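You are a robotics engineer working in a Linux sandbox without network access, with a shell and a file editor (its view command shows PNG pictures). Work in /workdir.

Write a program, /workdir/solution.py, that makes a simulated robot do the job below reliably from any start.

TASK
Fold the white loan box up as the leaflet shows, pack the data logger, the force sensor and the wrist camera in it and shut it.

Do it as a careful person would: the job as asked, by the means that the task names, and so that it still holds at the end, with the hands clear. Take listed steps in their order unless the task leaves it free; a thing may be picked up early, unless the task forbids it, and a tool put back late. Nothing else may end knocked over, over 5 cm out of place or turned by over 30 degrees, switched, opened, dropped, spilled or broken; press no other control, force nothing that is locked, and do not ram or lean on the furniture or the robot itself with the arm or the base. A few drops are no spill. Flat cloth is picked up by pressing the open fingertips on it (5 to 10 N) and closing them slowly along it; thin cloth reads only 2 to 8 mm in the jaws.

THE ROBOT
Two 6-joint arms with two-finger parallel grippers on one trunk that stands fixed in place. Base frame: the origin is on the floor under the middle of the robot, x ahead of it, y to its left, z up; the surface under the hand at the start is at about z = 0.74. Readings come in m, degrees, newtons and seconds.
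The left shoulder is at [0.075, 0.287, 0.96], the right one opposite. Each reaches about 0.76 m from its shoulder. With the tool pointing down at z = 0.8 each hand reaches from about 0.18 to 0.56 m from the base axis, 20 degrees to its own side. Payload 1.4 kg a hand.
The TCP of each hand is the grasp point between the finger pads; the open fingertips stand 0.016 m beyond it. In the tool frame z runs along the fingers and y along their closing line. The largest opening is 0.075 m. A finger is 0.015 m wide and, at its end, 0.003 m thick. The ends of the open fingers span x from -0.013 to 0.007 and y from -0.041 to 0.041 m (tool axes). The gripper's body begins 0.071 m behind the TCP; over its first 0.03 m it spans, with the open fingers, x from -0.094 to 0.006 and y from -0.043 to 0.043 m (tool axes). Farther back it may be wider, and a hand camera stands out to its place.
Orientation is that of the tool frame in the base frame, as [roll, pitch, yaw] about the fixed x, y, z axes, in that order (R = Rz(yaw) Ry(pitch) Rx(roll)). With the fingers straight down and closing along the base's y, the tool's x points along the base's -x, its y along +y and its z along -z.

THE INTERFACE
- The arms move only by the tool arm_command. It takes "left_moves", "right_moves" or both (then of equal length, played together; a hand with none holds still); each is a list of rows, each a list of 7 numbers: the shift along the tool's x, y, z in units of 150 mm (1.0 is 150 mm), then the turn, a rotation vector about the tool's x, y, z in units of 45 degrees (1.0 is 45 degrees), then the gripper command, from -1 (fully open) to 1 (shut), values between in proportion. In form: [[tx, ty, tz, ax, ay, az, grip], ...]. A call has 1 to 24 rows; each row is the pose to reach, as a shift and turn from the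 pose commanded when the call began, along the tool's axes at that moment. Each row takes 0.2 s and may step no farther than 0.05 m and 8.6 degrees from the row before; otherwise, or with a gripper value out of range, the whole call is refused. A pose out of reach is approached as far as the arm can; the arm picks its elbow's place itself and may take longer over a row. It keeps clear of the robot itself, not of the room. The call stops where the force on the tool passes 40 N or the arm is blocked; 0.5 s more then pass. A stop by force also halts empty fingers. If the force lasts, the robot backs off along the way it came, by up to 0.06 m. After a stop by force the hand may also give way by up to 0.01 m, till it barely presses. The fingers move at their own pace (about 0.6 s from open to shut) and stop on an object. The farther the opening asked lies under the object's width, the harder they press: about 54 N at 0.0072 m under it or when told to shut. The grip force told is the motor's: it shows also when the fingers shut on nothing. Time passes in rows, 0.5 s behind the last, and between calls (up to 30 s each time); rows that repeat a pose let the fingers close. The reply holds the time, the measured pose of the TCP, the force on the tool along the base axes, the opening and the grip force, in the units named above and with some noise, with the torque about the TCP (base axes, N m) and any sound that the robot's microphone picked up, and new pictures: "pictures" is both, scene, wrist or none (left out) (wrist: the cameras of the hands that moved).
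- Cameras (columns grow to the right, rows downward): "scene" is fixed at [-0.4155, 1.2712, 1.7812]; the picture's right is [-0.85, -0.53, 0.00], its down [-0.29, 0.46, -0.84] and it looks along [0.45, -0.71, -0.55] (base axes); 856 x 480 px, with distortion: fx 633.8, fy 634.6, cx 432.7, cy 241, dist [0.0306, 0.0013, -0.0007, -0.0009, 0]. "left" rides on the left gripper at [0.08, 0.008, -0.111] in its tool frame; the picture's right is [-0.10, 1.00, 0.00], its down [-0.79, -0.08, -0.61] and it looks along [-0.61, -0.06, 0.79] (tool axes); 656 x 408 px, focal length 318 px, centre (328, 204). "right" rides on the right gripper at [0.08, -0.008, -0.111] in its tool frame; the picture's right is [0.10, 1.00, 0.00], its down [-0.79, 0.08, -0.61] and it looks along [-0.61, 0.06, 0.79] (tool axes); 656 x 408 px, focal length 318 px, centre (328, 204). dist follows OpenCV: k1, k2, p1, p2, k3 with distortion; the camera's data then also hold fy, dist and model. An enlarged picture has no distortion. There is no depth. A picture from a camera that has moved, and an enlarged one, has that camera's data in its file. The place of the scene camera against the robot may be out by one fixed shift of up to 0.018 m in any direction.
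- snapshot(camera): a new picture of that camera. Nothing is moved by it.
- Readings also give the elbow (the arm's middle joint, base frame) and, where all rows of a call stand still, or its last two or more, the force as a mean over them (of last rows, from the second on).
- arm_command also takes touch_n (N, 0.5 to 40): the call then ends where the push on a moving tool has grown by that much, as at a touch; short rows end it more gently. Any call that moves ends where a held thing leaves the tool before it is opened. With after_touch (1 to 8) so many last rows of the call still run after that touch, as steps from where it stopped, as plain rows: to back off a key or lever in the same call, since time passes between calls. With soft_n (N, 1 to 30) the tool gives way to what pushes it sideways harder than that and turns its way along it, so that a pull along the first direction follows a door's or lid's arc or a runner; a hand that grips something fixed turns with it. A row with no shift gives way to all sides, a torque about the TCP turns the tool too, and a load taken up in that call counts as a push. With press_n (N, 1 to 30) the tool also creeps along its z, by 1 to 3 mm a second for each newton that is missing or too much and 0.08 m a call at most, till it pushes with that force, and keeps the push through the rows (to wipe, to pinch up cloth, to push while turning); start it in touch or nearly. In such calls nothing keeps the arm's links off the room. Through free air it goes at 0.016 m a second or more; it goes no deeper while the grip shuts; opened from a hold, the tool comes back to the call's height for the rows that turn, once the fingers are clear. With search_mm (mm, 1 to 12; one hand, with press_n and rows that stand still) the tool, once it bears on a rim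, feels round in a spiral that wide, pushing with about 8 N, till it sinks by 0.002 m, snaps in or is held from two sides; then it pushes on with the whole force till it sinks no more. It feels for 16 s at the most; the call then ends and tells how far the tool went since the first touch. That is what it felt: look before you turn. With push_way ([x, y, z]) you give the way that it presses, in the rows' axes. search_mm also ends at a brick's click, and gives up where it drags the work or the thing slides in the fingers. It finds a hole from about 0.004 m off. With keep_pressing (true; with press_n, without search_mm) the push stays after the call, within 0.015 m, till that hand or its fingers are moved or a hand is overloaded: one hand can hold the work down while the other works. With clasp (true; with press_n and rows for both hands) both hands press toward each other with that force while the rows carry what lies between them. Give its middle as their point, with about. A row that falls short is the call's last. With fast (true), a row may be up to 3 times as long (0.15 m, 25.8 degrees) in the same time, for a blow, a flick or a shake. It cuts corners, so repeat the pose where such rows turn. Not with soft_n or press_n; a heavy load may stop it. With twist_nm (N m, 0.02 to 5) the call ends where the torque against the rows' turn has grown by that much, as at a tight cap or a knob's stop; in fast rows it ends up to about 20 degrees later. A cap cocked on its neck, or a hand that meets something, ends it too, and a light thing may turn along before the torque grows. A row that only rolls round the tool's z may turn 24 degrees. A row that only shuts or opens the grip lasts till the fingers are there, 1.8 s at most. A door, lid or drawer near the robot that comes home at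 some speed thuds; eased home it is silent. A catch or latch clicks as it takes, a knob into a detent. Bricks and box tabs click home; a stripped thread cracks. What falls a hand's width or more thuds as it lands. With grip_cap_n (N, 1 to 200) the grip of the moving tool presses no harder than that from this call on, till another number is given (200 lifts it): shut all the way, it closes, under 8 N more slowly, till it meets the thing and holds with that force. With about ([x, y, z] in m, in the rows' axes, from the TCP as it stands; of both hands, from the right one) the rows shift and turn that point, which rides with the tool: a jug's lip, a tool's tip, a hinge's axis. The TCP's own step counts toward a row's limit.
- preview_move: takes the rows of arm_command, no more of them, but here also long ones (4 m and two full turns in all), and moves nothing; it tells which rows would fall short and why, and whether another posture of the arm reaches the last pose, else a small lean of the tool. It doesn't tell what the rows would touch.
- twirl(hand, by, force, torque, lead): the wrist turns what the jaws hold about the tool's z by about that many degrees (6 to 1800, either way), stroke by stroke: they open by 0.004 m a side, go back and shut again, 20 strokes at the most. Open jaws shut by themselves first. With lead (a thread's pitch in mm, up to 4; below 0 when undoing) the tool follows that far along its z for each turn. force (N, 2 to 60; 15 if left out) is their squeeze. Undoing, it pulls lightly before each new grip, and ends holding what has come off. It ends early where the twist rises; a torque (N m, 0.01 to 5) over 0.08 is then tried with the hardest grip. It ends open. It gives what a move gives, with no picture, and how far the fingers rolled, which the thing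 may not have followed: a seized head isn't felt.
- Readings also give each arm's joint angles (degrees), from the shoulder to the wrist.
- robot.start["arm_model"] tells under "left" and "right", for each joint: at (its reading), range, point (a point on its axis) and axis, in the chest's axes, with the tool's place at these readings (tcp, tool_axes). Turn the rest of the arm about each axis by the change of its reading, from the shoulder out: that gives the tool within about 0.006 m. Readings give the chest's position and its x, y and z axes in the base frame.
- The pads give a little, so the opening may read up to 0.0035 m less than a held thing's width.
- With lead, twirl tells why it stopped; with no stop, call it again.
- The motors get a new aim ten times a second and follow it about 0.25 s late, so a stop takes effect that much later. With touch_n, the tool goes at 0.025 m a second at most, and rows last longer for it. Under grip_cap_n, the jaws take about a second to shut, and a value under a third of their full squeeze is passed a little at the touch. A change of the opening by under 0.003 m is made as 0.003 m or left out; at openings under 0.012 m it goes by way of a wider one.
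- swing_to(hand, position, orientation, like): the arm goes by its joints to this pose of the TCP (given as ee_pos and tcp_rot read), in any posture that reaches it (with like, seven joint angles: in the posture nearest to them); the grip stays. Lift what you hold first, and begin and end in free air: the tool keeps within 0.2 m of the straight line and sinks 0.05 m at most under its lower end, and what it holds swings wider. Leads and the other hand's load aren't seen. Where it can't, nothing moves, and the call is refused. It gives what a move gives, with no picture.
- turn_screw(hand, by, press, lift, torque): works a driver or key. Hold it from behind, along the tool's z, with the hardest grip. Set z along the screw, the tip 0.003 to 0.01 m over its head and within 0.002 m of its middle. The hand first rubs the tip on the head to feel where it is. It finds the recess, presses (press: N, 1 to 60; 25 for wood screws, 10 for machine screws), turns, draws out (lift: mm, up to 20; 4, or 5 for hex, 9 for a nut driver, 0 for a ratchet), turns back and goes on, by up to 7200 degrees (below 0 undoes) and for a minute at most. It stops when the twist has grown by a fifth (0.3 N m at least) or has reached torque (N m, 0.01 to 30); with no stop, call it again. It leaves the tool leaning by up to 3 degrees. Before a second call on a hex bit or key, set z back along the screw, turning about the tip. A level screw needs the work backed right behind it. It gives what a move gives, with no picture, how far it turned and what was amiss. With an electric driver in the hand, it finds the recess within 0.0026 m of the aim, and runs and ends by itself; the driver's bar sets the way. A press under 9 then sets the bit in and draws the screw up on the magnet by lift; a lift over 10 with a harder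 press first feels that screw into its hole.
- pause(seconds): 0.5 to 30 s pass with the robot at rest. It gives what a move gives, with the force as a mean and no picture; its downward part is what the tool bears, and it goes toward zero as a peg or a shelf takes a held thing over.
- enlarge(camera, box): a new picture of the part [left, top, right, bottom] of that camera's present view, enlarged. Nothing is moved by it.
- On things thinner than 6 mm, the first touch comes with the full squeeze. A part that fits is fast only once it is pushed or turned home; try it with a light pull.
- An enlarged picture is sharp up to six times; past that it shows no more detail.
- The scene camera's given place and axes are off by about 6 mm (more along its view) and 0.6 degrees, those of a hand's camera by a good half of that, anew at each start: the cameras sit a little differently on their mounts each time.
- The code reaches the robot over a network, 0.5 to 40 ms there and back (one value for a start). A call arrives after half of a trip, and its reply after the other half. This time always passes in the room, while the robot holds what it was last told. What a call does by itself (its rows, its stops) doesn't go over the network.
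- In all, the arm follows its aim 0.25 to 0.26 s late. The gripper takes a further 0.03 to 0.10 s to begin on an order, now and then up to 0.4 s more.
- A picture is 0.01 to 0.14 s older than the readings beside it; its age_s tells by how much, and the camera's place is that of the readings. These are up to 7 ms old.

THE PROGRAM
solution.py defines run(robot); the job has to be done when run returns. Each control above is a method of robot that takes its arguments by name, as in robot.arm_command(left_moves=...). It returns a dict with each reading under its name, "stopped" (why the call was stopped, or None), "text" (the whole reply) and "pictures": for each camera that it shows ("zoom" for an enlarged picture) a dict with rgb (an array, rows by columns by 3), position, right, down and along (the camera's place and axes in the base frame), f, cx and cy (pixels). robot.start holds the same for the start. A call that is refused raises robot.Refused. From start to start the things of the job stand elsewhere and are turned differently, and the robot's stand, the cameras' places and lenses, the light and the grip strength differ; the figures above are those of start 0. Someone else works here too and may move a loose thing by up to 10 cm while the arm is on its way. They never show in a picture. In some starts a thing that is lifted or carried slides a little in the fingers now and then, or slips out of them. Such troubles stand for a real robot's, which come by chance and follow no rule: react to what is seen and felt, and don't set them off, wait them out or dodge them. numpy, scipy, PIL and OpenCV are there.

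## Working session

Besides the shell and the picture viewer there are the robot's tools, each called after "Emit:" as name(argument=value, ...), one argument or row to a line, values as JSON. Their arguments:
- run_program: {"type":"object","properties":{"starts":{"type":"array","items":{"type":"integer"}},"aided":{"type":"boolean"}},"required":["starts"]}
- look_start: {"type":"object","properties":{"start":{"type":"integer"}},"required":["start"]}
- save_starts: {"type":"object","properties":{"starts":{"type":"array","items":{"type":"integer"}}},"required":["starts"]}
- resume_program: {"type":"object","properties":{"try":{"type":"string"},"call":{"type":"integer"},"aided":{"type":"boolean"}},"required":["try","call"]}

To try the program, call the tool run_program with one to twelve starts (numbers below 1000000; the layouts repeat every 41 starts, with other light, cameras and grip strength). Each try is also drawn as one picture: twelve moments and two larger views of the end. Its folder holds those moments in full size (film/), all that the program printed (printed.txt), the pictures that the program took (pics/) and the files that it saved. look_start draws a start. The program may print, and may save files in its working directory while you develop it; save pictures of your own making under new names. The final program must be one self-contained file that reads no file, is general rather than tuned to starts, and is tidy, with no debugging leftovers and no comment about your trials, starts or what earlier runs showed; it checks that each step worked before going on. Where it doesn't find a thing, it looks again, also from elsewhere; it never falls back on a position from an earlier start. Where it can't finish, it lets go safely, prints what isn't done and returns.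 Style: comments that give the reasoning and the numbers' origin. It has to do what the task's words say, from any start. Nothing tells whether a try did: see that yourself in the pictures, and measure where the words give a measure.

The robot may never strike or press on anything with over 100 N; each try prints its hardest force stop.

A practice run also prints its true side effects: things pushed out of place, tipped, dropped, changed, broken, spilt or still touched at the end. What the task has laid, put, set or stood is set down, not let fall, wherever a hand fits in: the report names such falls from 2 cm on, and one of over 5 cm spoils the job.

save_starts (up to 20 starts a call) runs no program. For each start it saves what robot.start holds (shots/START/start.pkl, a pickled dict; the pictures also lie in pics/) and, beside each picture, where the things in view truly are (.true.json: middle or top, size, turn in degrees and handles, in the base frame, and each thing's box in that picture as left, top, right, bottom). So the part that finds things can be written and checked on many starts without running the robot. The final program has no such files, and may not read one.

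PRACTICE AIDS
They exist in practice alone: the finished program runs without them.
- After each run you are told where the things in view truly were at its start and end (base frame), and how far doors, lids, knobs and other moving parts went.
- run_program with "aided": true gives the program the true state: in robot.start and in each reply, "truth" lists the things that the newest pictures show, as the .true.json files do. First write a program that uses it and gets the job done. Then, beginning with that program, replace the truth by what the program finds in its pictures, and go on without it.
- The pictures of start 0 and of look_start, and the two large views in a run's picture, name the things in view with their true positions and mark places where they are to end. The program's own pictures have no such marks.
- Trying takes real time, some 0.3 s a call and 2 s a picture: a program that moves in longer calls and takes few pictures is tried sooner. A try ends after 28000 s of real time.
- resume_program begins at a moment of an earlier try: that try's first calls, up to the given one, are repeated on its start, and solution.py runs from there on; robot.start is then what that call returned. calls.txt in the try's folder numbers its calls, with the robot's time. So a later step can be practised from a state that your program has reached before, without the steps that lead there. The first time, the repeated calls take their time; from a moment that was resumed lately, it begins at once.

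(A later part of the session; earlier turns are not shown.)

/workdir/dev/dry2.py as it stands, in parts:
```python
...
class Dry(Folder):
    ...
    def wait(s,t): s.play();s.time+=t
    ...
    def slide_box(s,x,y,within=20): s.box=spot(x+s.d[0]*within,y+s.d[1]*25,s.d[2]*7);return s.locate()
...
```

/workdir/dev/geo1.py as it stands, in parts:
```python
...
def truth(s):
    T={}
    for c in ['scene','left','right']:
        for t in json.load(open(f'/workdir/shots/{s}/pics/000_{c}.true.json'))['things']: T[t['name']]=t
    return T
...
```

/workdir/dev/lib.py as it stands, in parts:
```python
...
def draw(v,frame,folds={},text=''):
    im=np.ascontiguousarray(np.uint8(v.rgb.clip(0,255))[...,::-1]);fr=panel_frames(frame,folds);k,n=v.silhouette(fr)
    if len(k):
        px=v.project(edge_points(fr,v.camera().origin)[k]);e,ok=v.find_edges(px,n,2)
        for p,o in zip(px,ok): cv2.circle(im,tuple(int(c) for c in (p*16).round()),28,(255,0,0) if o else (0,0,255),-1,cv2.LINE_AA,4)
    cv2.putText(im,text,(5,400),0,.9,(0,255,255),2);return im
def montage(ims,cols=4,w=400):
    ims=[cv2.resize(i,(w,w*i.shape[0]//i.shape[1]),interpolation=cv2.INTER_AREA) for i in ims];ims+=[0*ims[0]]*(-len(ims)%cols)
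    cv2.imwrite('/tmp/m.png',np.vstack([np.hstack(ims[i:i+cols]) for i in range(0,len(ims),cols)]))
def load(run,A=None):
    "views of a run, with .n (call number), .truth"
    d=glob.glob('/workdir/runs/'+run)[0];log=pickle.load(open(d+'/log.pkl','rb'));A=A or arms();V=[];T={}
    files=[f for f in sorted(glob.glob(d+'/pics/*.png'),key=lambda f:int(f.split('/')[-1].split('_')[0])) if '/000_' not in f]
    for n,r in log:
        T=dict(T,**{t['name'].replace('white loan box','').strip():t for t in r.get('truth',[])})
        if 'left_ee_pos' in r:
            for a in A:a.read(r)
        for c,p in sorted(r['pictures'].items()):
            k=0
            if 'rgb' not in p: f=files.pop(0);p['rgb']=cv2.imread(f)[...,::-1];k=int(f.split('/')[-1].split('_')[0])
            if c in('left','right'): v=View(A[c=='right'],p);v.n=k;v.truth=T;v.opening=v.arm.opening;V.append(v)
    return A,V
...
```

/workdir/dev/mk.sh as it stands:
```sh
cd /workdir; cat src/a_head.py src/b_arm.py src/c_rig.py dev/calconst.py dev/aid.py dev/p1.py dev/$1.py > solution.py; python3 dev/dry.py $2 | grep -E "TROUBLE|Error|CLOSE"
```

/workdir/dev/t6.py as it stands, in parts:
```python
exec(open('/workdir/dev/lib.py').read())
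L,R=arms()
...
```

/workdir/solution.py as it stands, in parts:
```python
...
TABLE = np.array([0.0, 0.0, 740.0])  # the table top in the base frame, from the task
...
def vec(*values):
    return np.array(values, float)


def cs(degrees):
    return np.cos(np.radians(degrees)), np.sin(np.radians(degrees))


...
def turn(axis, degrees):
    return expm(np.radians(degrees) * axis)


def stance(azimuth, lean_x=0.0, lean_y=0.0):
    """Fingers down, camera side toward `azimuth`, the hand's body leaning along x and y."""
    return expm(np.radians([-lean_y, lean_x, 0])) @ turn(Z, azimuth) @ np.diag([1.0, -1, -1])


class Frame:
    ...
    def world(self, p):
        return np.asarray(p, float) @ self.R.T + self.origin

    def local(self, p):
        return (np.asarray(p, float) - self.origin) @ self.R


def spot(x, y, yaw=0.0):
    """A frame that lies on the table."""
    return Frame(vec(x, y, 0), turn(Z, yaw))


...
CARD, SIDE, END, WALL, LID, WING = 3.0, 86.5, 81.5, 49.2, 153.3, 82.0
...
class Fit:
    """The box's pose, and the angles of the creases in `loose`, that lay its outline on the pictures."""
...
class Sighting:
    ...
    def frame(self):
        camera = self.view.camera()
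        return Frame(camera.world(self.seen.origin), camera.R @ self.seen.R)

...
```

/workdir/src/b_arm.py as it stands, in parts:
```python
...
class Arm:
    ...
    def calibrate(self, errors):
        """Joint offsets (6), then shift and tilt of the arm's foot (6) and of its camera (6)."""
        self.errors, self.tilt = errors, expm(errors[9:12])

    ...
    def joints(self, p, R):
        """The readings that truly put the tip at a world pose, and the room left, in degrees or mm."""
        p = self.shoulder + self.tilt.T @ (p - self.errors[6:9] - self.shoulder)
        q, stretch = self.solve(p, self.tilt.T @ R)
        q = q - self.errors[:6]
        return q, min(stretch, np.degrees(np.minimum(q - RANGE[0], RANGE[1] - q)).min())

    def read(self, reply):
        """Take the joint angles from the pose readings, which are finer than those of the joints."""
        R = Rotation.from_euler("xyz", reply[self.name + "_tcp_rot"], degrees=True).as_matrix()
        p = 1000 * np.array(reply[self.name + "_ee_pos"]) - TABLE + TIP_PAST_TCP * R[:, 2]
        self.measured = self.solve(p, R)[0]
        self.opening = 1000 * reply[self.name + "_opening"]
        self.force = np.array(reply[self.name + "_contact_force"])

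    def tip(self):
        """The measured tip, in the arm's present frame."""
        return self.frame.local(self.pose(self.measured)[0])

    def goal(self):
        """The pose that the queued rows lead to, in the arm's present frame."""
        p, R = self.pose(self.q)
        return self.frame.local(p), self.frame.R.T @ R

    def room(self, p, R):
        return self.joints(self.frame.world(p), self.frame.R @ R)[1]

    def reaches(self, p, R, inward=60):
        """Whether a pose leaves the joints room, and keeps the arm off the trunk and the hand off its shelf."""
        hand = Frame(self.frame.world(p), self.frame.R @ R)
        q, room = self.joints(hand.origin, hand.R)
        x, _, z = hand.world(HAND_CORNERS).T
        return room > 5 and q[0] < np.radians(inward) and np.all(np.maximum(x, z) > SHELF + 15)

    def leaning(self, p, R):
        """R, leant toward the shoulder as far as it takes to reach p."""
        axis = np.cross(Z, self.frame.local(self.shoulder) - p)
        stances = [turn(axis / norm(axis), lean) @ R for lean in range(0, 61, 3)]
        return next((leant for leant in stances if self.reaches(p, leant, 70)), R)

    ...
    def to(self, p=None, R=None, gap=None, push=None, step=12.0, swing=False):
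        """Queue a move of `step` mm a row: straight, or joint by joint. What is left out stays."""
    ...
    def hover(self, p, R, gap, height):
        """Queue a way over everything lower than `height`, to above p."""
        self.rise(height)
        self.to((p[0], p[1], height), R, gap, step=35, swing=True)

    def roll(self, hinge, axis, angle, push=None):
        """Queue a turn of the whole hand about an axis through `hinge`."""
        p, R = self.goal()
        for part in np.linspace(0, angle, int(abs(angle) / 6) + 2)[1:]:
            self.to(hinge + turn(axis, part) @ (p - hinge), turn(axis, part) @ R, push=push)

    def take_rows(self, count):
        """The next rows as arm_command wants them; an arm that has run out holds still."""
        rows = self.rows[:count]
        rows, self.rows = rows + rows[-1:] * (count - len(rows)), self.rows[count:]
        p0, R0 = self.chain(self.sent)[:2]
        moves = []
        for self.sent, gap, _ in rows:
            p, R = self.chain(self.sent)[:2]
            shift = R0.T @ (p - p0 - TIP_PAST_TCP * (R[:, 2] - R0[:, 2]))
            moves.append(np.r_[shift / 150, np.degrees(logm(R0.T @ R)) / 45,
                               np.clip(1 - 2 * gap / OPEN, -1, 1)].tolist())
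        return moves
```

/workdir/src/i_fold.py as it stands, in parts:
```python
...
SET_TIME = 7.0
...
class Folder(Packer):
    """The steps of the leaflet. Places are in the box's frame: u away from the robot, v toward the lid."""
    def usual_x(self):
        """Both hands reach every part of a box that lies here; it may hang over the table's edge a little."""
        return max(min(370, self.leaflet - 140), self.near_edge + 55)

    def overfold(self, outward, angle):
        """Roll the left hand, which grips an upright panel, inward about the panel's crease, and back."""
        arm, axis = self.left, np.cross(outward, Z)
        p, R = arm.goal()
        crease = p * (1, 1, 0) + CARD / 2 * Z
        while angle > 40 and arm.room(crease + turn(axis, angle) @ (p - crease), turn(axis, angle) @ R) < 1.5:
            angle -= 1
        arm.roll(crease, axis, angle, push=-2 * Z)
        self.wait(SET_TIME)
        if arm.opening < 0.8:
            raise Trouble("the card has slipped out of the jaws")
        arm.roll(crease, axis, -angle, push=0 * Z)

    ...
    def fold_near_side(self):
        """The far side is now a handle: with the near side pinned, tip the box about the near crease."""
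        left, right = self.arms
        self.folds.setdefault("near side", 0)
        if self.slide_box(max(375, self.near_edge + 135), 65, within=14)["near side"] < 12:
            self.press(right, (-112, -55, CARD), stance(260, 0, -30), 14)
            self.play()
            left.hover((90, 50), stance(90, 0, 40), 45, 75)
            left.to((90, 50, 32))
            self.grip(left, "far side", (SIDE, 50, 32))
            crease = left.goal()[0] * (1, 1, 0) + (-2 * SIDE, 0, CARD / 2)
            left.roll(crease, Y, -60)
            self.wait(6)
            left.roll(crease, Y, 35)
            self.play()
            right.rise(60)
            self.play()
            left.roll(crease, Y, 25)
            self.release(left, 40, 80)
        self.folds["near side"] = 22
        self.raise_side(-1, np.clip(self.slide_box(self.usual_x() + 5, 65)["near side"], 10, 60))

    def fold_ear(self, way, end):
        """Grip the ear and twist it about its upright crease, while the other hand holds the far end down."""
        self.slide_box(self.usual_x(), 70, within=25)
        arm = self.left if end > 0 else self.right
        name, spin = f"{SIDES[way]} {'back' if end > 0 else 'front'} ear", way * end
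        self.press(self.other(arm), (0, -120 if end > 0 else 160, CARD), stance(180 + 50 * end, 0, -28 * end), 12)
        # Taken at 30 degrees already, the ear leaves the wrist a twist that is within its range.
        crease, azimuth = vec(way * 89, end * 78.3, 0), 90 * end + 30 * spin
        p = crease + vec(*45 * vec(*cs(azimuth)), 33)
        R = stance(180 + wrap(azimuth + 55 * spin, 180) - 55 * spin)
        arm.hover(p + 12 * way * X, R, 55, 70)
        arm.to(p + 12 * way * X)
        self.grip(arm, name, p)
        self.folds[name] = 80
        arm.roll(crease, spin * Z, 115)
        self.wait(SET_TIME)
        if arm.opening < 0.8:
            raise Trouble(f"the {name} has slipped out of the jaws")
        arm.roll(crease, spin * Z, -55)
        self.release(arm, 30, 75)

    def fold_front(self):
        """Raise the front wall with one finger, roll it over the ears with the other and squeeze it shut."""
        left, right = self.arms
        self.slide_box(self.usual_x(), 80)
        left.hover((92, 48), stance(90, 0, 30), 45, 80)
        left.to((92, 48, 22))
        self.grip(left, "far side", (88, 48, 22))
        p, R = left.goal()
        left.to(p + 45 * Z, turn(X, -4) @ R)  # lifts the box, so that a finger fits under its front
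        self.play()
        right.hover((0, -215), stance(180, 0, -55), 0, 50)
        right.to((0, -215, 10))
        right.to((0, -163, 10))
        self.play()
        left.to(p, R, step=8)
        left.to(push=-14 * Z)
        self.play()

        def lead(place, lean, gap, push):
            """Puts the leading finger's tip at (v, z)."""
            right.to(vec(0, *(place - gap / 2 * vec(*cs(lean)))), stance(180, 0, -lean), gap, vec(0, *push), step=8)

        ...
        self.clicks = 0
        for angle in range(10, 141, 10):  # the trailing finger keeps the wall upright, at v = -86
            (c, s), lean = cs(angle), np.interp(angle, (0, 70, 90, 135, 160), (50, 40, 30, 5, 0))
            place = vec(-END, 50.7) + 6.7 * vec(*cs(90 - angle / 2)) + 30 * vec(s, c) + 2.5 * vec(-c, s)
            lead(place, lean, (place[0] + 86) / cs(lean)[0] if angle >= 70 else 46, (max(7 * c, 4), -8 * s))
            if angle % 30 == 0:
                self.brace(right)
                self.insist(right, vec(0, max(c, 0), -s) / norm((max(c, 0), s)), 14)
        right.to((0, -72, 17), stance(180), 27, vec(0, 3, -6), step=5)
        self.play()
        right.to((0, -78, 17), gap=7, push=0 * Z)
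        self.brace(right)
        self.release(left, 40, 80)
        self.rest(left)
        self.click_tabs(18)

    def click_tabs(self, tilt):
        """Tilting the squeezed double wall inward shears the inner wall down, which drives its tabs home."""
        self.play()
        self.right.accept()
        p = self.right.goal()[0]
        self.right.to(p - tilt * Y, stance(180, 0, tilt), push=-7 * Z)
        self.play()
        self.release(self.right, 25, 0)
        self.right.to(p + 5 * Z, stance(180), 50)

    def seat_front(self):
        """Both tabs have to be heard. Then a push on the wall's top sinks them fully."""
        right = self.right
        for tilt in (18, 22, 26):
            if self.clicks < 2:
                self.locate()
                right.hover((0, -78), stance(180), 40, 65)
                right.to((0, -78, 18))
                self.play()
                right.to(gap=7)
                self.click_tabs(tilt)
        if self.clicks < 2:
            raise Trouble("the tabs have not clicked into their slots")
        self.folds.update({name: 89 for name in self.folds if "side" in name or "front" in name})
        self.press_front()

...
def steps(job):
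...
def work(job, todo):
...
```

```bash
cd /workdir && python3 - <<'E'
s=open('src/b_arm.py').read()
a=s.index("    def room(");b=s.index("    def reaches(");s=s[:a]+s[b:]
a=s.index("    def roll(");b=s.index("    def take_rows(")
s=s[:a]+'''    def roll(self, hinge, axis, angle, push=None):
        """Queue a turn of the whole hand about an axis through `hinge`; returns how far the joints let it go."""
        (p, R), done = self.goal(), 0.0
        for part in np.linspace(0, angle, int(abs(angle) / 4) + 2)[1:]:
            place, axes = hinge + turn(axis, part) @ (p - hinge), turn(axis, part) @ R
            if self.joints(self.frame.world(place), self.frame.R @ axes)[1] < 1.2:
                break
            self.to(place, axes, push=push, step=20)
            done = part
        return done

'''+s[b:]
open('src/b_arm.py','w').write(s)
s=open('src/i_fold.py').read()
a=s.index("        p, R = arm.goal()\n        crease = p");b=s.index("        self.wait(SET_TIME)")
s=s[:a]+'''        crease = arm.goal()[0] * (1, 1, 0) + CARD / 2 * Z
        angle = arm.roll(crease, axis, angle, push=-2 * Z)
'''+s[b:]
s=s.replace("            left.roll(crease, Y, -60)\n","            tipped = -left.roll(crease, Y, -60)\n").replace("left.roll(crease, Y, 35)","left.roll(crease, Y, tipped - 25)")
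s=s.replace("max(375, self.near_edge + 135), 65, within=14","max(380, self.near_edge + 135), 55, within=12").replace("stance(260, 0, -30), 14","stance(265, 2, -30), 14")
s=s.replace("left.hover((90, 50), stance(90, 0, 40), 45, 75)","left.hover((90, 50), left.leaning(vec(90, 50, 75), stance(90, 0, 40)), 45, 75)")
s=s.replace("self.slide_box(self.usual_x(), 70, within=25)","self.slide_box(self.usual_x() - 5, 45)")
s=s.replace('''        arm.hover(p + 12 * way * X, R, 55, 70)
        arm.to(p + 12 * way * X)
''','''        arm.hover(p + 12 * way * X, arm.leaning(p + (12 * way, 0, 37), R), 55, 70)
        arm.to(p + 12 * way * X, R)
''')
s=s.replace("self.slide_box(self.usual_x(), 80)","self.slide_box(self.usual_x(), 70)")
s=s.replace("right.to((0, -72, 17), stance(180), 27","right.to((0, -72, 17), stance(180, -10), 27").replace("stance(180, 0, tilt), push","turn(X, -tilt) @ R, push").replace("        p = self.right.goal()[0]\n","        p, R = self.right.goal()\n").replace("self.right.to(p + 5 * Z, stance(180), 50)","self.right.to(p + 5 * Z, R, 50)").replace("right.hover((0, -78), stance(180), 40, 65)","right.hover((0, -78), stance(180, -10), 40, 65)")
s=s.replace('''            right.to(vec(0, *(place - gap / 2 * vec(*cs(lean)))), stance(180, 0, -lean), gap, vec(0, *push), step=8)''','''            right.to(vec(0, *(place - gap / 2 * vec(*cs(lean)))), turn(X, lean) @ stance(180, -10), gap,
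                     vec(0, *push), step=8)''').replace("right.hover((0, -215), stance(180, 0, -55), 0, 50)","right.hover((0, -215), turn(X, 55) @ stance(180, -10), 0, 50)")
open('src/i_fold.py','w').write(s)
E
python3 dev/dry2.py 200,620,0,0,0 130,495,0,0,0 200,620,1,1,1 200,620,-1,-1,-1 330,720,1,-1,1 330,720,1,1,-1 330,720,1,1,1 200,620,-1,1,1
cat > dev/rec.py <<'E'

# ---- development only: recorder
import pickle,traceback,builtins
np.set_printoptions(precision=1,suppress=True,linewidth=200)
class Rec:
    def __init__(s,robot): s.r=robot;s.start=robot.start;s.Refused=robot.Refused;s.log=[];s.T={};s.job=None;s.old={};s.f=open('trace.txt','w');s.add('start',robot.start,True)
    def add(s,n,r,keep=False):
        s.T.update({t['name'].replace('white loan box','').strip():t for t in r.get('truth',[])})
        j=s.job;st=[f for f in traceback.extract_stack() if 'solution' in f.filename and f.name not in('run','work','f','add','play','wait','<module>','<genexpr>','<listcomp>')]
        s.log.append((n,dict(r,where=[f.name for f in st],state=j and state(j),pictures={c:{k:v for k,v in p.items() if keep or k!='rgb'} for c,p in (r.get('pictures') or {}).items()})))
        if not j or 'clock' not in r or n=='pause' and st[-1].name in('view','grip'): return
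        t='%d t%.0f %s'%(len(s.log)-1+CALL,r['clock'],'/'.join(f.name for f in st[-2:]))
        for a in j.arms:
            if a.name+'_moves' in s.k and st[-1].name!='view':
                a.read(r);t+=' %s%s e%s F%s o%.1f'%(a.name[0],a.tip().round(),(a.tip()-a.goal()[0]).round() if not a.rows else '',(a.force@a.frame.R).round(),a.opening)
        if '' in s.T and j.box:
            b=s.T[''];t+=' |%s %.0f/%.0f '%(j.box.local(np.array(b['centre'])*1000-TABLE).round(),b['yaw']-j.box.yaw,b['tilt'])
        now={''.join(w[0] for w in n.split()):round(v['now']) for n,v in s.T.items() if 'now' in v}
        ch={k:v for k,v in now.items() if abs(v-s.old.get(k,0))>1};s.old.update(ch);t+=' '.join('%s=%d'%kv for kv in sorted(ch.items()))
        if r.get('heard'):t+=' HEARD '+str(r['heard'])
        if r['stopped'] or 'out of reach' in r['text']:t+=' STOP '+str(r['stopped'])+str([l for l in r['text'].split('\n') if 'reach' in l])
        print(' '.join(t.replace('. ',' ').replace('.]',']').replace('-0 ','0 ').replace('-0]','0]').split()).replace('[ ','['),file=s.f,flush=True)
    def __getattr__(s,n):
        def f(**k): s.k=k;r=getattr(s.r,n)(**k);s.add(n,r);return r
        return f
    def save(s): pickle.dump(s.log,open('log.pkl','wb'))
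def state(j):
    xy=lambda f:f and [float(v) for v in(*f.origin[:2],f.yaw)]
    return dict(box=xy(j.box),items={n:xy(f) for n,f in j.items.items()},arms=[(a.errors.tolist(),a.friction_scale.tolist()) for a in j.arms],
                plain=dict(folds={k:float(v) for k,v in j.folds.items()},inside=list(j.inside),clicks=j.clicks,**{k:getattr(j,k) and int(getattr(j,k)) for k in('near_edge','right_edge','leaflet')}))
def run(robot):
    global print
    if STATE: robot.start['pictures']={c:robot.snapshot(camera=c)['pictures'][c] for c in('left','right')}
    robot=Rec(robot);job=robot.job=Folder(robot)
    def print(*a,**k):
        builtins.print(*a,**k)
        if not k:builtins.print('#####',*a,file=robot.f)
    init=Fit.__init__
    def fit(s,views,*a,**k):
        init(s,views,*a,**k)
        if len(views)>1:print('   fit',s.hits,'%.2f'%s.agreement,s.frame.origin.round(),'%.0f'%s.frame.yaw,*['%s=%.0f'%(''.join(w[0] for w in n.split()) if ' ' in n else n,v) for n,v in s.folds.items() if abs(v-s.given.get(n,0))>2],file=robot.f)
    Fit.__init__=fit
    if STATE:
        job.box=spot(*STATE['box']);job.items={n:spot(*v) for n,v in STATE['items'].items()};job.__dict__.update(STATE['plain']);job.views=[]
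        for a,(e,f) in zip(job.arms,STATE['arms']):a.calibrate(np.array(e));a.friction_scale=np.array(f);a.gap=a.opening
    try: work(job,steps(job)[FIRST:LAST])
    finally: robot.save()
E
cat > dev/mk.py <<'E'
# mk.py [first last [run call]] -> dev build of solution.py
import sys,glob,pickle
a=sys.argv[1:]+['0','99'][len(sys.argv)-1:];st=None;call=0
if len(a)>2:
    d=glob.glob('/workdir/runs/'+a[2]+'*')[0];call=int(a[3]);off=int([l for l in open(d+'/solution.py') if l.startswith('CALL=')][0][5:])
    st=pickle.load(open(d+'/log.pkl','rb'))[call-off][1]['state'];call+=2
open('/workdir/solution.py','w').write(''.join(open(f).read() for f in sorted(glob.glob('/workdir/src/*.py')))+'\nFIRST,LAST,STATE=%s,%s,%r\nCALL=%d\n'%(a[0],a[1],st,call)+open('/workdir/dev/rec.py').read())
E
python3 dev/mk.py; python3 -m pyflakes solution.py 2>&1 | head
```

```text
200,620,0,0,0
130,495,0,0,0
  CLOSE shelf 7 fold_far_side:119 raise_side:108 overfold:23
200,620,1,1,1
200,620,-1,-1,-1
330,720,1,-1,1
330,720,1,1,-1
330,720,1,1,1
  TROUBLE fold the ears the right hand cannot reach [492. -37.  33.] fold_ear:155
200,620,-1,1,1
time 522.7999999999997
python3.13: No module named pyflakes
```

Emit:
run_program(
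  starts=[23,7],
  aided=true,
)

```text
start 23: the program crashed; ended at 305 s after 200 calls; force stops 0; side effects: none; picture: runs/062_start23/film.png
truly, at the start (base frame, m): white loan box middle [0.402, 0.118, 0.741], turned 7.0 degrees; data logger middle [0.292, -0.13, 0.75], turned -66.0 degrees; white loan box inside top [0.402, 0.12, 0.743], turned 7.0 degrees; force sensor middle [0.478, -0.267, 0.75], turned 37.0 degrees; wrist camera middle [0.465, -0.187, 0.75], turned -157.0 degrees; white loan box inner wall middle [0.421, -0.042, 0.741], turned to 0.0 degrees (shut 90.0, open 0.0); white loan box left side middle [0.292, 0.105, 0.741], turned to 0.0 degrees (shut 90.0, open 0.0); white loan box wall top middle [0.418, -0.015, 0.741], turned to -0.0 degrees (shut 90.0, open 0.0); white loan box left front ear middle [0.304, -0.001, 0.741], turned to -0.0 degrees (shut 90.0, open 0.0); white loan box left back ear middle [0.28, 0.21, 0.741], turned to 0.0 degrees (shut 90.0, open 0.0); white loan box front wall middle [0.415, 0.013, 0.741], turned to -0.0 degrees (shut 90.0, open 0.0); white loan box back wall middle [0.39, 0.224, 0.741], turned to -0.0 degrees (shut 90.0, open 0.0); white loan box left lid wing middle [0.278, 0.315, 0.741], turned to 0.0 degrees (shut 90.0, open 0.0); white loan box right front ear middle [0.525, 0.024, 0.741], turned to -0.0 degrees (shut 90.0, open 0.0); white loan box lid middle [0.378, 0.324, 0.741], turned to 0.0 degrees (shut 90.0, open 0.0); white loan box right side middle [0.513, 0.131, 0.741], turned to 0.0 degrees (shut 90.0, open 0.0)
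truly, at the end (base frame, m): white loan box middle [0.387, 0.087, 0.742], turned -1.0 degrees; data logger middle [0.295, -0.318, 0.75], turned 180.0 degrees; white loan box inside top [0.387, 0.089, 0.743], turned -1.0 degrees; force sensor middle [0.346, -0.398, 0.75], turned 32.0 degrees; wrist camera middle [0.396, -0.317, 0.75], turned -180.0 degrees; white loan box right back ear middle [0.479, 0.191, 0.766], turned to -1.4 degrees (shut 90.0, open 0.0); white loan box right side middle [0.476, 0.086, 0.766], turned to 82.8 degrees (shut 90.0, open 0.0); white loan box inner wall middle [0.384, -0.075, 0.742], turned to -0.0 degrees (shut 90.0, open 0.0); white loan box wall top middle [0.385, -0.047, 0.742], turned to 0.1 degrees (shut 90.0, open 0.0); white loan box back wall middle [0.389, 0.193, 0.742], turned to -0.0 degrees (shut 90.0, open 0.0); white loan box front wall middle [0.385, -0.019, 0.742], turned to -0.1 degrees (shut 90.0, open 0.0); white loan box right front ear middle [0.475, -0.022, 0.766], turned to -1.1 degrees (shut 90.0, open 0.0); white loan box right lid wing middle [0.491, 0.296, 0.742], turned to 1.4 degrees (shut 90.0, open 0.0); white loan box left front ear middle [0.274, -0.019, 0.742], turned to 0.0 degrees (shut 90.0, open 0.0); white loan box lid middle [0.39, 0.294, 0.741], turned to 0.0 degrees (shut 90.0, open 0.0); white loan box left back ear middle [0.278, 0.194, 0.742], turned to 0.9 degrees (shut 90.0, open 0.0)
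truly, parts that move: white loan box inner wall turns from 90 (shut) to 0 (open) degrees: 0 at the start, 0 to 0 on the way, -0 at the end; white loan box left side turns from 90 (shut) to 0 (open) degrees: 0 at the start, 0 to 8.6 on the way, 1.1 at the end; white loan box wall top turns from 90 (shut) to 0 (open) degrees: -0 at the start, -0 to 0.1 on the way, 0.1 at the end; white loan box left front ear turns from 90 (shut) to 0 (open) degrees: -0 at the start, -0 to -0 on the way, 0 at the end; white loan box left back ear turns from 90 (shut) to 0 (open) degrees: 0 at the start, 0 to 0.9 on the way, 0.9 at the end; white loan box front wall turns from 90 (shut) to 0 (open) degrees: -0 at the start, -0.6 to 2.7 on the way, -0.1 at the end; white loan box back wall turns from 90 (shut) to 0 (open) degrees: -0 at the start, -0.1 to 15.1 on the way, -0 at the end; white loan box left lid wing turns from 90 (shut) to 0 (open) degrees: 0 at the start, 0 to 0 on the way, 0 at the end
Traceback (most recent call last):
  File "solution.py", line 1509, in run
    try: work(job,steps(job)[FIRST:LAST])
         ~~~~^^^^^^^^^^^^^^^^^^^^^^^^^^^^
  File "solution.py", line 1447, in work
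    job.play()
    ~~~~~~~~^^
  File "solution.py", line 313, in play
    self.note(self.robot.arm_command(**moves, **options))
              ~~~~~~~~~~~~~~~~~~~~~~^^^^^^^^^^^^^^^^^^^^
  File "solution.py", line 1487, in f
    def f(**k): s.k=k;r=getattr(s.r,n)(**k);s.add(n,r);return r
                                            ~~~~~^^^^^
  File "solution.py", line 1477, in add
    if a.name+'_moves' in s.k and st[-1].name!='view':
                                  ~~^^^^
IndexError: list index out of range

start 7: the program crashed; ended at 272 s after 177 calls; force stops 0; side effects: none; picture: runs/062_start7/film.png
truly, at the start (base frame, m): white loan box middle [0.417, 0.23, 0.741], turned 22.0 degrees; data logger middle [0.548, -0.026, 0.75], turned -18.0 degrees; white loan box inside top [0.416, 0.231, 0.743], turned 22.0 degrees; force sensor middle [0.464, -0.225, 0.75], turned -74.0 degrees; wrist camera middle [0.409, -0.051, 0.75], turned 137.0 degrees; white loan box left side middle [0.314, 0.188, 0.741], turned to 0.0 degrees (shut 90.0, open 0.0); white loan box left back ear middle [0.274, 0.286, 0.741], turned to 0.0 degrees (shut 90.0, open 0.0); white loan box left front ear middle [0.355, 0.088, 0.741], turned to -0.0 degrees (shut 90.0, open 0.0); white loan box back wall middle [0.377, 0.328, 0.741], turned to -0.0 degrees (shut 90.0, open 0.0); white loan box front wall middle [0.457, 0.131, 0.741], turned to -0.0 degrees (shut 90.0, open 0.0); white loan box wall top middle [0.468, 0.105, 0.741], turned to -0.0 degrees (shut 90.0, open 0.0); white loan box inner wall middle [0.478, 0.08, 0.741], turned to -0.0 degrees (shut 90.0, open 0.0); white loan box right side middle [0.52, 0.272, 0.741], turned to -0.0 degrees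 (shut 90.0, open 0.0); white loan box left lid wing middle [0.244, 0.387, 0.741], turned to 0.0 degrees (shut 90.0, open 0.0); white loan box lid middle [0.339, 0.422, 0.741], turned to -0.0 degrees (shut 90.0, open 0.0); white loan box right back ear middle [0.48, 0.37, 0.741], turned to 0.0 degrees (shut 90.0, open 0.0)
truly, at the end (base frame, m): white loan box middle [0.388, 0.086, 0.742], turned 4.0 degrees; data logger middle [0.514, -0.318, 0.75], turned 0.0 degrees; white loan box inside top [0.388, 0.087, 0.743], turned 4.0 degrees; force sensor middle [0.32, -0.319, 0.75], turned -84.0 degrees; wrist camera middle [0.419, -0.32, 0.75], turned 90.0 degrees; white loan box right back ear middle [0.472, 0.197, 0.766], turned to -1.2 degrees (shut 90.0, open 0.0); white loan box right side middle [0.478, 0.091, 0.766], turned to 82.7 degrees (shut 90.0, open 0.0); white loan box inner wall middle [0.399, -0.076, 0.742], turned to 0.1 degrees (shut 90.0, open 0.0); white loan box wall top middle [0.397, -0.048, 0.742], turned to 0.0 degrees (shut 90.0, open 0.0); white loan box back wall middle [0.382, 0.192, 0.742], turned to -0.1 degrees (shut 90.0, open 0.0); white loan box front wall middle [0.395, -0.021, 0.742], turned to 0.2 degrees (shut 90.0, open 0.0); white loan box right front ear middle [0.485, -0.016, 0.766], turned to -1.1 degrees (shut 90.0, open 0.0); white loan box right lid wing middle [0.475, 0.302, 0.742], turned to 1.4 degrees (shut 90.0, open 0.0); white loan box left front ear middle [0.285, -0.029, 0.742], turned to 0.9 degrees (shut 90.0, open 0.0); white loan box lid middle [0.375, 0.292, 0.742], turned to 0.1 degrees (shut 90.0, open 0.0); white loan box left back ear middle [0.271, 0.184, 0.742], turned to 0.6 degrees (shut 90.0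, open 0.0)
truly, parts that move: white loan box left side turns from 90 (shut) to 0 (open) degrees: 0 at the start, 0 to 6.7 on the way, 0.9 at the end; white loan box left back ear turns from 90 (shut) to 0 (open) degrees: 0 at the start, -0.2 to 0.6 on the way, 0.6 at the end; white loan box left front ear turns from 90 (shut) to 0 (open) degrees: -0 at the start, -0 to 1 on the way, 0.9 at the end; white loan box back wall turns from 90 (shut) to 0 (open) degrees: -0 at the start, -0.4 to 11.7 on the way, -0.1 at the end; white loan box front wall turns from 90 (shut) to 0 (open) degrees: -0 at the start, -0.4 to 2.6 on the way, 0.2 at the end; white loan box wall top turns from 90 (shut) to 0 (open) degrees: -0 at the start, -0.1 to 0.1 on the way, 0 at the end; white loan box inner wall turns from 90 (shut) to 0 (open) degrees: -0 at the start, -0 to 0.1 on the way, 0.1 at the end; white loan box right side turns from 90 (shut) to 0 (open) degrees: -0 at the start, -0 to 140.5 on the way, 82.7 at the end
Traceback (most recent call last):
  File "solution.py", line 1509, in run
    try: work(job,steps(job)[FIRST:LAST])
         ~~~~^^^^^^^^^^^^^^^^^^^^^^^^^^^^
  File "solution.py", line 1447, in work
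    job.play()
    ~~~~~~~~^^
  File "solution.py", line 313, in play
    self.note(self.robot.arm_command(**moves, **options))
              ~~~~~~~~~~~~~~~~~~~~~~^^^^^^^^^^^^^^^^^^^^
  File "solution.py", line 1487, in f
    def f(**k): s.k=k;r=getattr(s.r,n)(**k);s.add(n,r);return r
                                            ~~~~~^^^^^
  File "solution.py", line 1477, in add
    if a.name+'_moves' in s.k and st[-1].name!='view':
                                  ~~^^^^
IndexError: list index out of range
```

```bash
cd /workdir; wc -l src/*; sed -i "s/not in('run','work',/not in('run',/" dev/rec.py; grep -v survey/view runs/062_start7/trace.txt | cut -c1-165 | awk 'NR<=16 || /slide_box|fit|far|raise|drag/' | grep -v "locate/view"
```

```text
   71 src/a_head.py
  199 src/b_arm.py
  103 src/c_rig.py
   69 src/d_model.py
  162 src/e_view.py
   97 src/f_find.py
  174 src/g_bench.py
  135 src/h_items.py
  450 src/i_fold.py
 1460 total
1 t1 regain
2 t2 regain
3 t6 find_blank/survey r[308 -328 179] e[-2 2 -1] F[2 0 0] o75.0 |[1 4 1] -0/0
22 t27 find_blank/survey l[308 428 180] e[-2 -2 0] F[-3 -1 -1] o75.0 |[1 4 1] -0/0
38 t49 look_out/view |[2 1 1] -0/0
41 t52 look_out/view |[2 1 1] -0/0
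44 t57 look_out/view |[2 1 1] -0/0
47 t62 approach/view |[2 1 1] -0/0
50 t64 clear_room/take r[461 -227 27] e[-2 -1 -1] F[-1 0 1] o75.0 |[2 1 1] -0/0
51 t66 clear_room/take r[461 -226 6] e[-2 0 0] F[0 0 2] o75.0 |[2 1 1] -0/0
52 t68 take/grip r[461 -226 4] e[-2 0 -2] F[-1 -1 2] o50.8 |[2 1 1] -0/0
54 t72 clear_room/put r[311 -320 43] e[-4 0 -2] F[2 1 -2] o50.8 |[2 1 1] -0/0
55 t74 clear_room/put r[313 -319 3] e[-2 1 -2] F[0 -1 0] o50.8 |[2 1 1] -0/0
56 t74 put/release r[314 -319 2] e[-1 1 -3] F[-1 0 2] o50.8 |[2 1 1] -0/0
57 t75 put/release r[314 -319 2] e[-1 1 -3] F[0 1 0] o62.8 |[2 1 1] -0/0
58 t77 clear_room/put r[317 -320 80] e[2 0 0] F[0 0 -1] o62.8 |[2 1 1] -0/0
   fit 55 0.98 [414. 226.  -0.] 22
88 t126 slide_box/drag l[357 366 1] e[-1 1 -1] F[1 0 8] o0.0 r[453 119 3] e[-4 -1 1] F[0 -1 14] o0.0 |[4 3 1] 0/0
89 t130 slide_box/drag l[368 239 0] e[-1 13 0] F[-2 4 10] o0.0 r[356 -36 2] e[-10 5 -1] F[0 3 7] o0.0 |[-71 -102 2] -15/0
90 t131 slide_box/drag l[369 233 0] e[-1 16 -1] F[-1 6 10] o0.0 r[363 -40 2] e[-10 4 -2] F[-2 1 8] o0.0 |[-72 -107 2] -15/0
91 t133 slide_box/drag l[372 234 58] e[3 2 -2] F[0 0 -1] o0.0 r[366 -36 62] e[3 4 2] F[-1 0 -2] o0.0 |[-72 -107 2] -15/0
   fit 4 0.44 [389. 207.  -0.] 27
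   fit 72 0.99 [383.  97.  -0.] 7
   fit 85 0.99 [381.  95.  -0.] 6
137 t196 slide_box/drag l[363 242 0] e[-2 -2 -2] F[0 1 9] o0.0 r[392 -21 2] e[-3 -1 0] F[0 -1 11] o0.0 |[6 4 1] 1/0
138 t197 slide_box/drag l[363 231 0] e[-1 8 0] F[-2 4 9] o0.0 r[374 -34 3] e[11 7 1] F[4 3 7] o0.0 |[-2 -5 2] -2/0
139 t198 slide_box/drag l[363 228 0] e[0 10 0] F[-2 5 10] o0.0 r[367 -38 3] e[13 8 1] F[4 2 6] o0.0 |[-5 -8 2] -3/0
140 t200 slide_box/drag l[367 229 58] e[3 1 -2] F[0 -1 0] o0.0 r[372 -37 62] e[5 1 2] F[0 0 -1] o0.0 |[-5 -8 2] -3/0
   fit 67 0.99 [371.  85.  -0.] 3
146 t210 fold_far_side/start_far_side r[112 -56 2] e F[-2 -3 19] o0.0 |[7 2 2] 0/0
147 t211 fold_far_side/start_far_side r[109 -57 -1] e[-6 -2 -3] F[0 -2 22] o0.0 |[7 2 2] 0/0
148 t214 fold_far_side/start_far_side l[-111 45 13] e[-5 3 -1] F[0 0 2] o75.0 |[7 2 2] 0/0
149 t215 fold_far_side/start_far_side l[-107 43 2] e[-2 1 0] F[0 0 1] o75.0 |[7 2 2] 0/0
150 t216 start_far_side/bear l[-114 49 -2] e[-7 7 -4] F[1 0 2] o75.0 |[7 2 2] 0/0
151 t217 start_far_side/bear l[-96 45 2] e[18 -4 4] F[-1 1 0] o75.0 |[7 2 2] 0/0
152 t218 start_far_side/bear l[-93 45 3] e[3 0 1] F[-4 0 -1] o75.0 |[7 2 2] 0/0
153 t219 start_far_side/bear l[-102 54 -4] e[-9 9 -7] F[0 -1 2] o75.0 |[7 2 2] 0/0
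154 t220 start_far_side/bear l[-94 55 -3] e[8 1 1] F[-3 0 0] o75.0 |[7 2 2] 0/0
155 t223 fold_far_side/start_far_side l[-15 51 157] e[-10 9 -3] F[-7 1 2] o75.0 |[38 1 70] 2/49 bw=12 fw=3 ls=7 rfe=2 rs=48
156 t228 fold_far_side/start_far_side |[38 1 70] 2/49
157 t230 fold_far_side/start_far_side l[-64 37 41] e[25 -5 3] F[1 0 0] o75.0 r[120 -55 62] e[5 0 2] F[0 0 0] o0.0 |[19 1 2] 0/0 bw=0 fw=0 ls=1 rs=19
   fit 59 0.98 [385.  85.  -0.] 3 fs=12
163 t241 fold_far_side/raise_side r[-30 -54 0] e[-5 -4 -2] F[0 -3 23] o0.0 |[5 2 1] 0/0
164 t245 fold_far_side/raise_side l[102 51 6] e[-3 1 0] F[-1 1 3] o74.8 |[5 2 1] 0/0
165 t246 fold_far_side/raise_side l[94 51 7] e[-5 1 1] F[6 0 2] o75.0 r[-26 -54 2] e[-1 -4 0] F[-3 -3 24] o0.0 |[5 2 1] 0/0
166 t248 raise_side/insist l[93 51 17] e[-3 1 -3] F[6 0 0] o66.2 |[5 2 1] 0/0 rs=34
167 t249 raise_side/insist l[88 52 26] e[-2 2 -5] F[7 1 -1] o56.8 |[4 2 1] 0/0 rs=50
168 t250 raise_side/insist l[81 52 33] e[-2 2 -4] F[6 1 -2] o42.8 |[4 2 1] 1/0 rs=69
169 t250 raise_side/grip l[84 52 36] e[-2 2 -4] F[1 -1 0] o2.0 |[4 2 2] 1/0 rs=90
171 t253 fold_far_side/raise_side l[86 53 37] e[3 0 0] F[0 -1 -1] o2.0 r[-23 -48 32] e[2 2 2] F[0 1 -1] o0.0 |[3 3 2] 1/0
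172 t256 fold_far_side/raise_side r[2 -200 78] e[2 0 -2] F[2 2 -1] o0.0 |[3 3 2] 1/0
173 t259 raise_side/overfold l[56 54 22] e[-2 1 -1] F[-1 1 7] o2.0 |[1 4 2] 0/0 rbe=-4 rfe=-3 rs=140
174 t267 raise_side/overfold |[1 4 2] 0/0 rbe=-9 rfe=-9
175 t270 raise_side/release l[91 52 37] e[5 -1 1] F[-3 0 0] o2.0 |[9 -1 2] 1/0 rbe=-1 rfe=-1 rs=91
176 t271 raise_side/release l[85 53 36] e[-2 0 0] F[-4 0 1] o40.0 |[3 1 2] 1/0 rs=83
```

```bash
cd /workdir && python3 - <<'E'
s=open('dev/lib.py').read()
s=s.replace("v.opening=v.arm.opening;","v.opening=v.arm.opening;v.where=r.get('where',[]);v.state=r.get('state');")
if 'def use(' not in s:
    s+='''def use(v,A):
    for a,(e,f) in zip(A,v.state['arms']):a.calibrate(np.array(e))
def truebox(v):
    t=v.truth[''];f=spot(t['centre'][0]*1000,t['centre'][1]*1000,t['yaw'])
    m={'front wall':'front','wall top':'top','inner wall':'inner','back wall':'back','lid flap':'flap'}
    return f,{m.get(n,n.replace('right','far').replace('left','near').replace('lid wing','wing')):t['now'] for n,t in v.truth.items() if 'now' in t}
def pairs(V): return [(a,b) for a,b in zip(V,V[1:]) if 'locate' in a.where and a.arm.side>0]
'''
open('dev/lib.py','w').write(s)
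E
cat > dev/t7.py <<'E'
exec(open('/workdir/dev/lib.py').read())
ims=[]
for run in('062_start7','062_start23'):
    A,V=load(run);P=pairs(V)[-1];use(P[0],A)
    for a in A: e=a.errors;print('  ',np.degrees(e[:6]),e[6:9],np.degrees(e[9:12]),e[12:15],np.degrees(e[15:]))
    f,fo=truebox(P[0]);fo={'far side':fo['far side']}
    for vs in(P,P[:1],P[1:]):F=Fit(vs,f,fo);print(F.hits,f.local(F.frame.origin))
    F=Fit(P,f,fo);ims+=[draw(v,F.frame,fo)*np.uint8(1)//np.uint8(2-v.clear)[...,None] for v in P]
montage(ims,2,656)
E
rm -f /tmp/m.png; python3 dev/t7.py
```

```text
   [ 0.5 -0.3  0.5  0.1  0.9  0.2] [-1.2 -2.5 -5. ] [ 0.2 -0.6 -0.2] [ 2.8 -1.8 -1.6] [ 0.1 -0.3  0.1]
   [ 0.2 -0.5  1.4  0.9  1.7  2.8] [ 1.2  2.5 -1.5] [-0.4 -0.6  0.1] [-1.8 -1.3  1. ] [0.1 0.  0.1]
57 [-5.3 -1.6 -0.2]
45 [-3.6 -1.5  0.1]
43 [-5.9 -6.  -0.1]
   [ 0.2 -0.3  0.6 -0.5 -1.7 -3.9] [-3.8 -4.1 -3.6] [ 0.4 -0.5 -0.1] [ 1.9 -1.3 -4.8] [-0.2 -0.   0.1]
   [-0.6 -0.5  1.3  3.1  0.8  1.2] [ 3.8  4.1 -3.4] [-0.5 -0.6 -0.2] [-1.7 -2.4 -0.4] [-0.   0.2  0.1]
166 [-7.7 -3.9 -0.4]
114 [-7.  -3.7 -0.1]
91 [-8.3 -8.6 -0.2]
```

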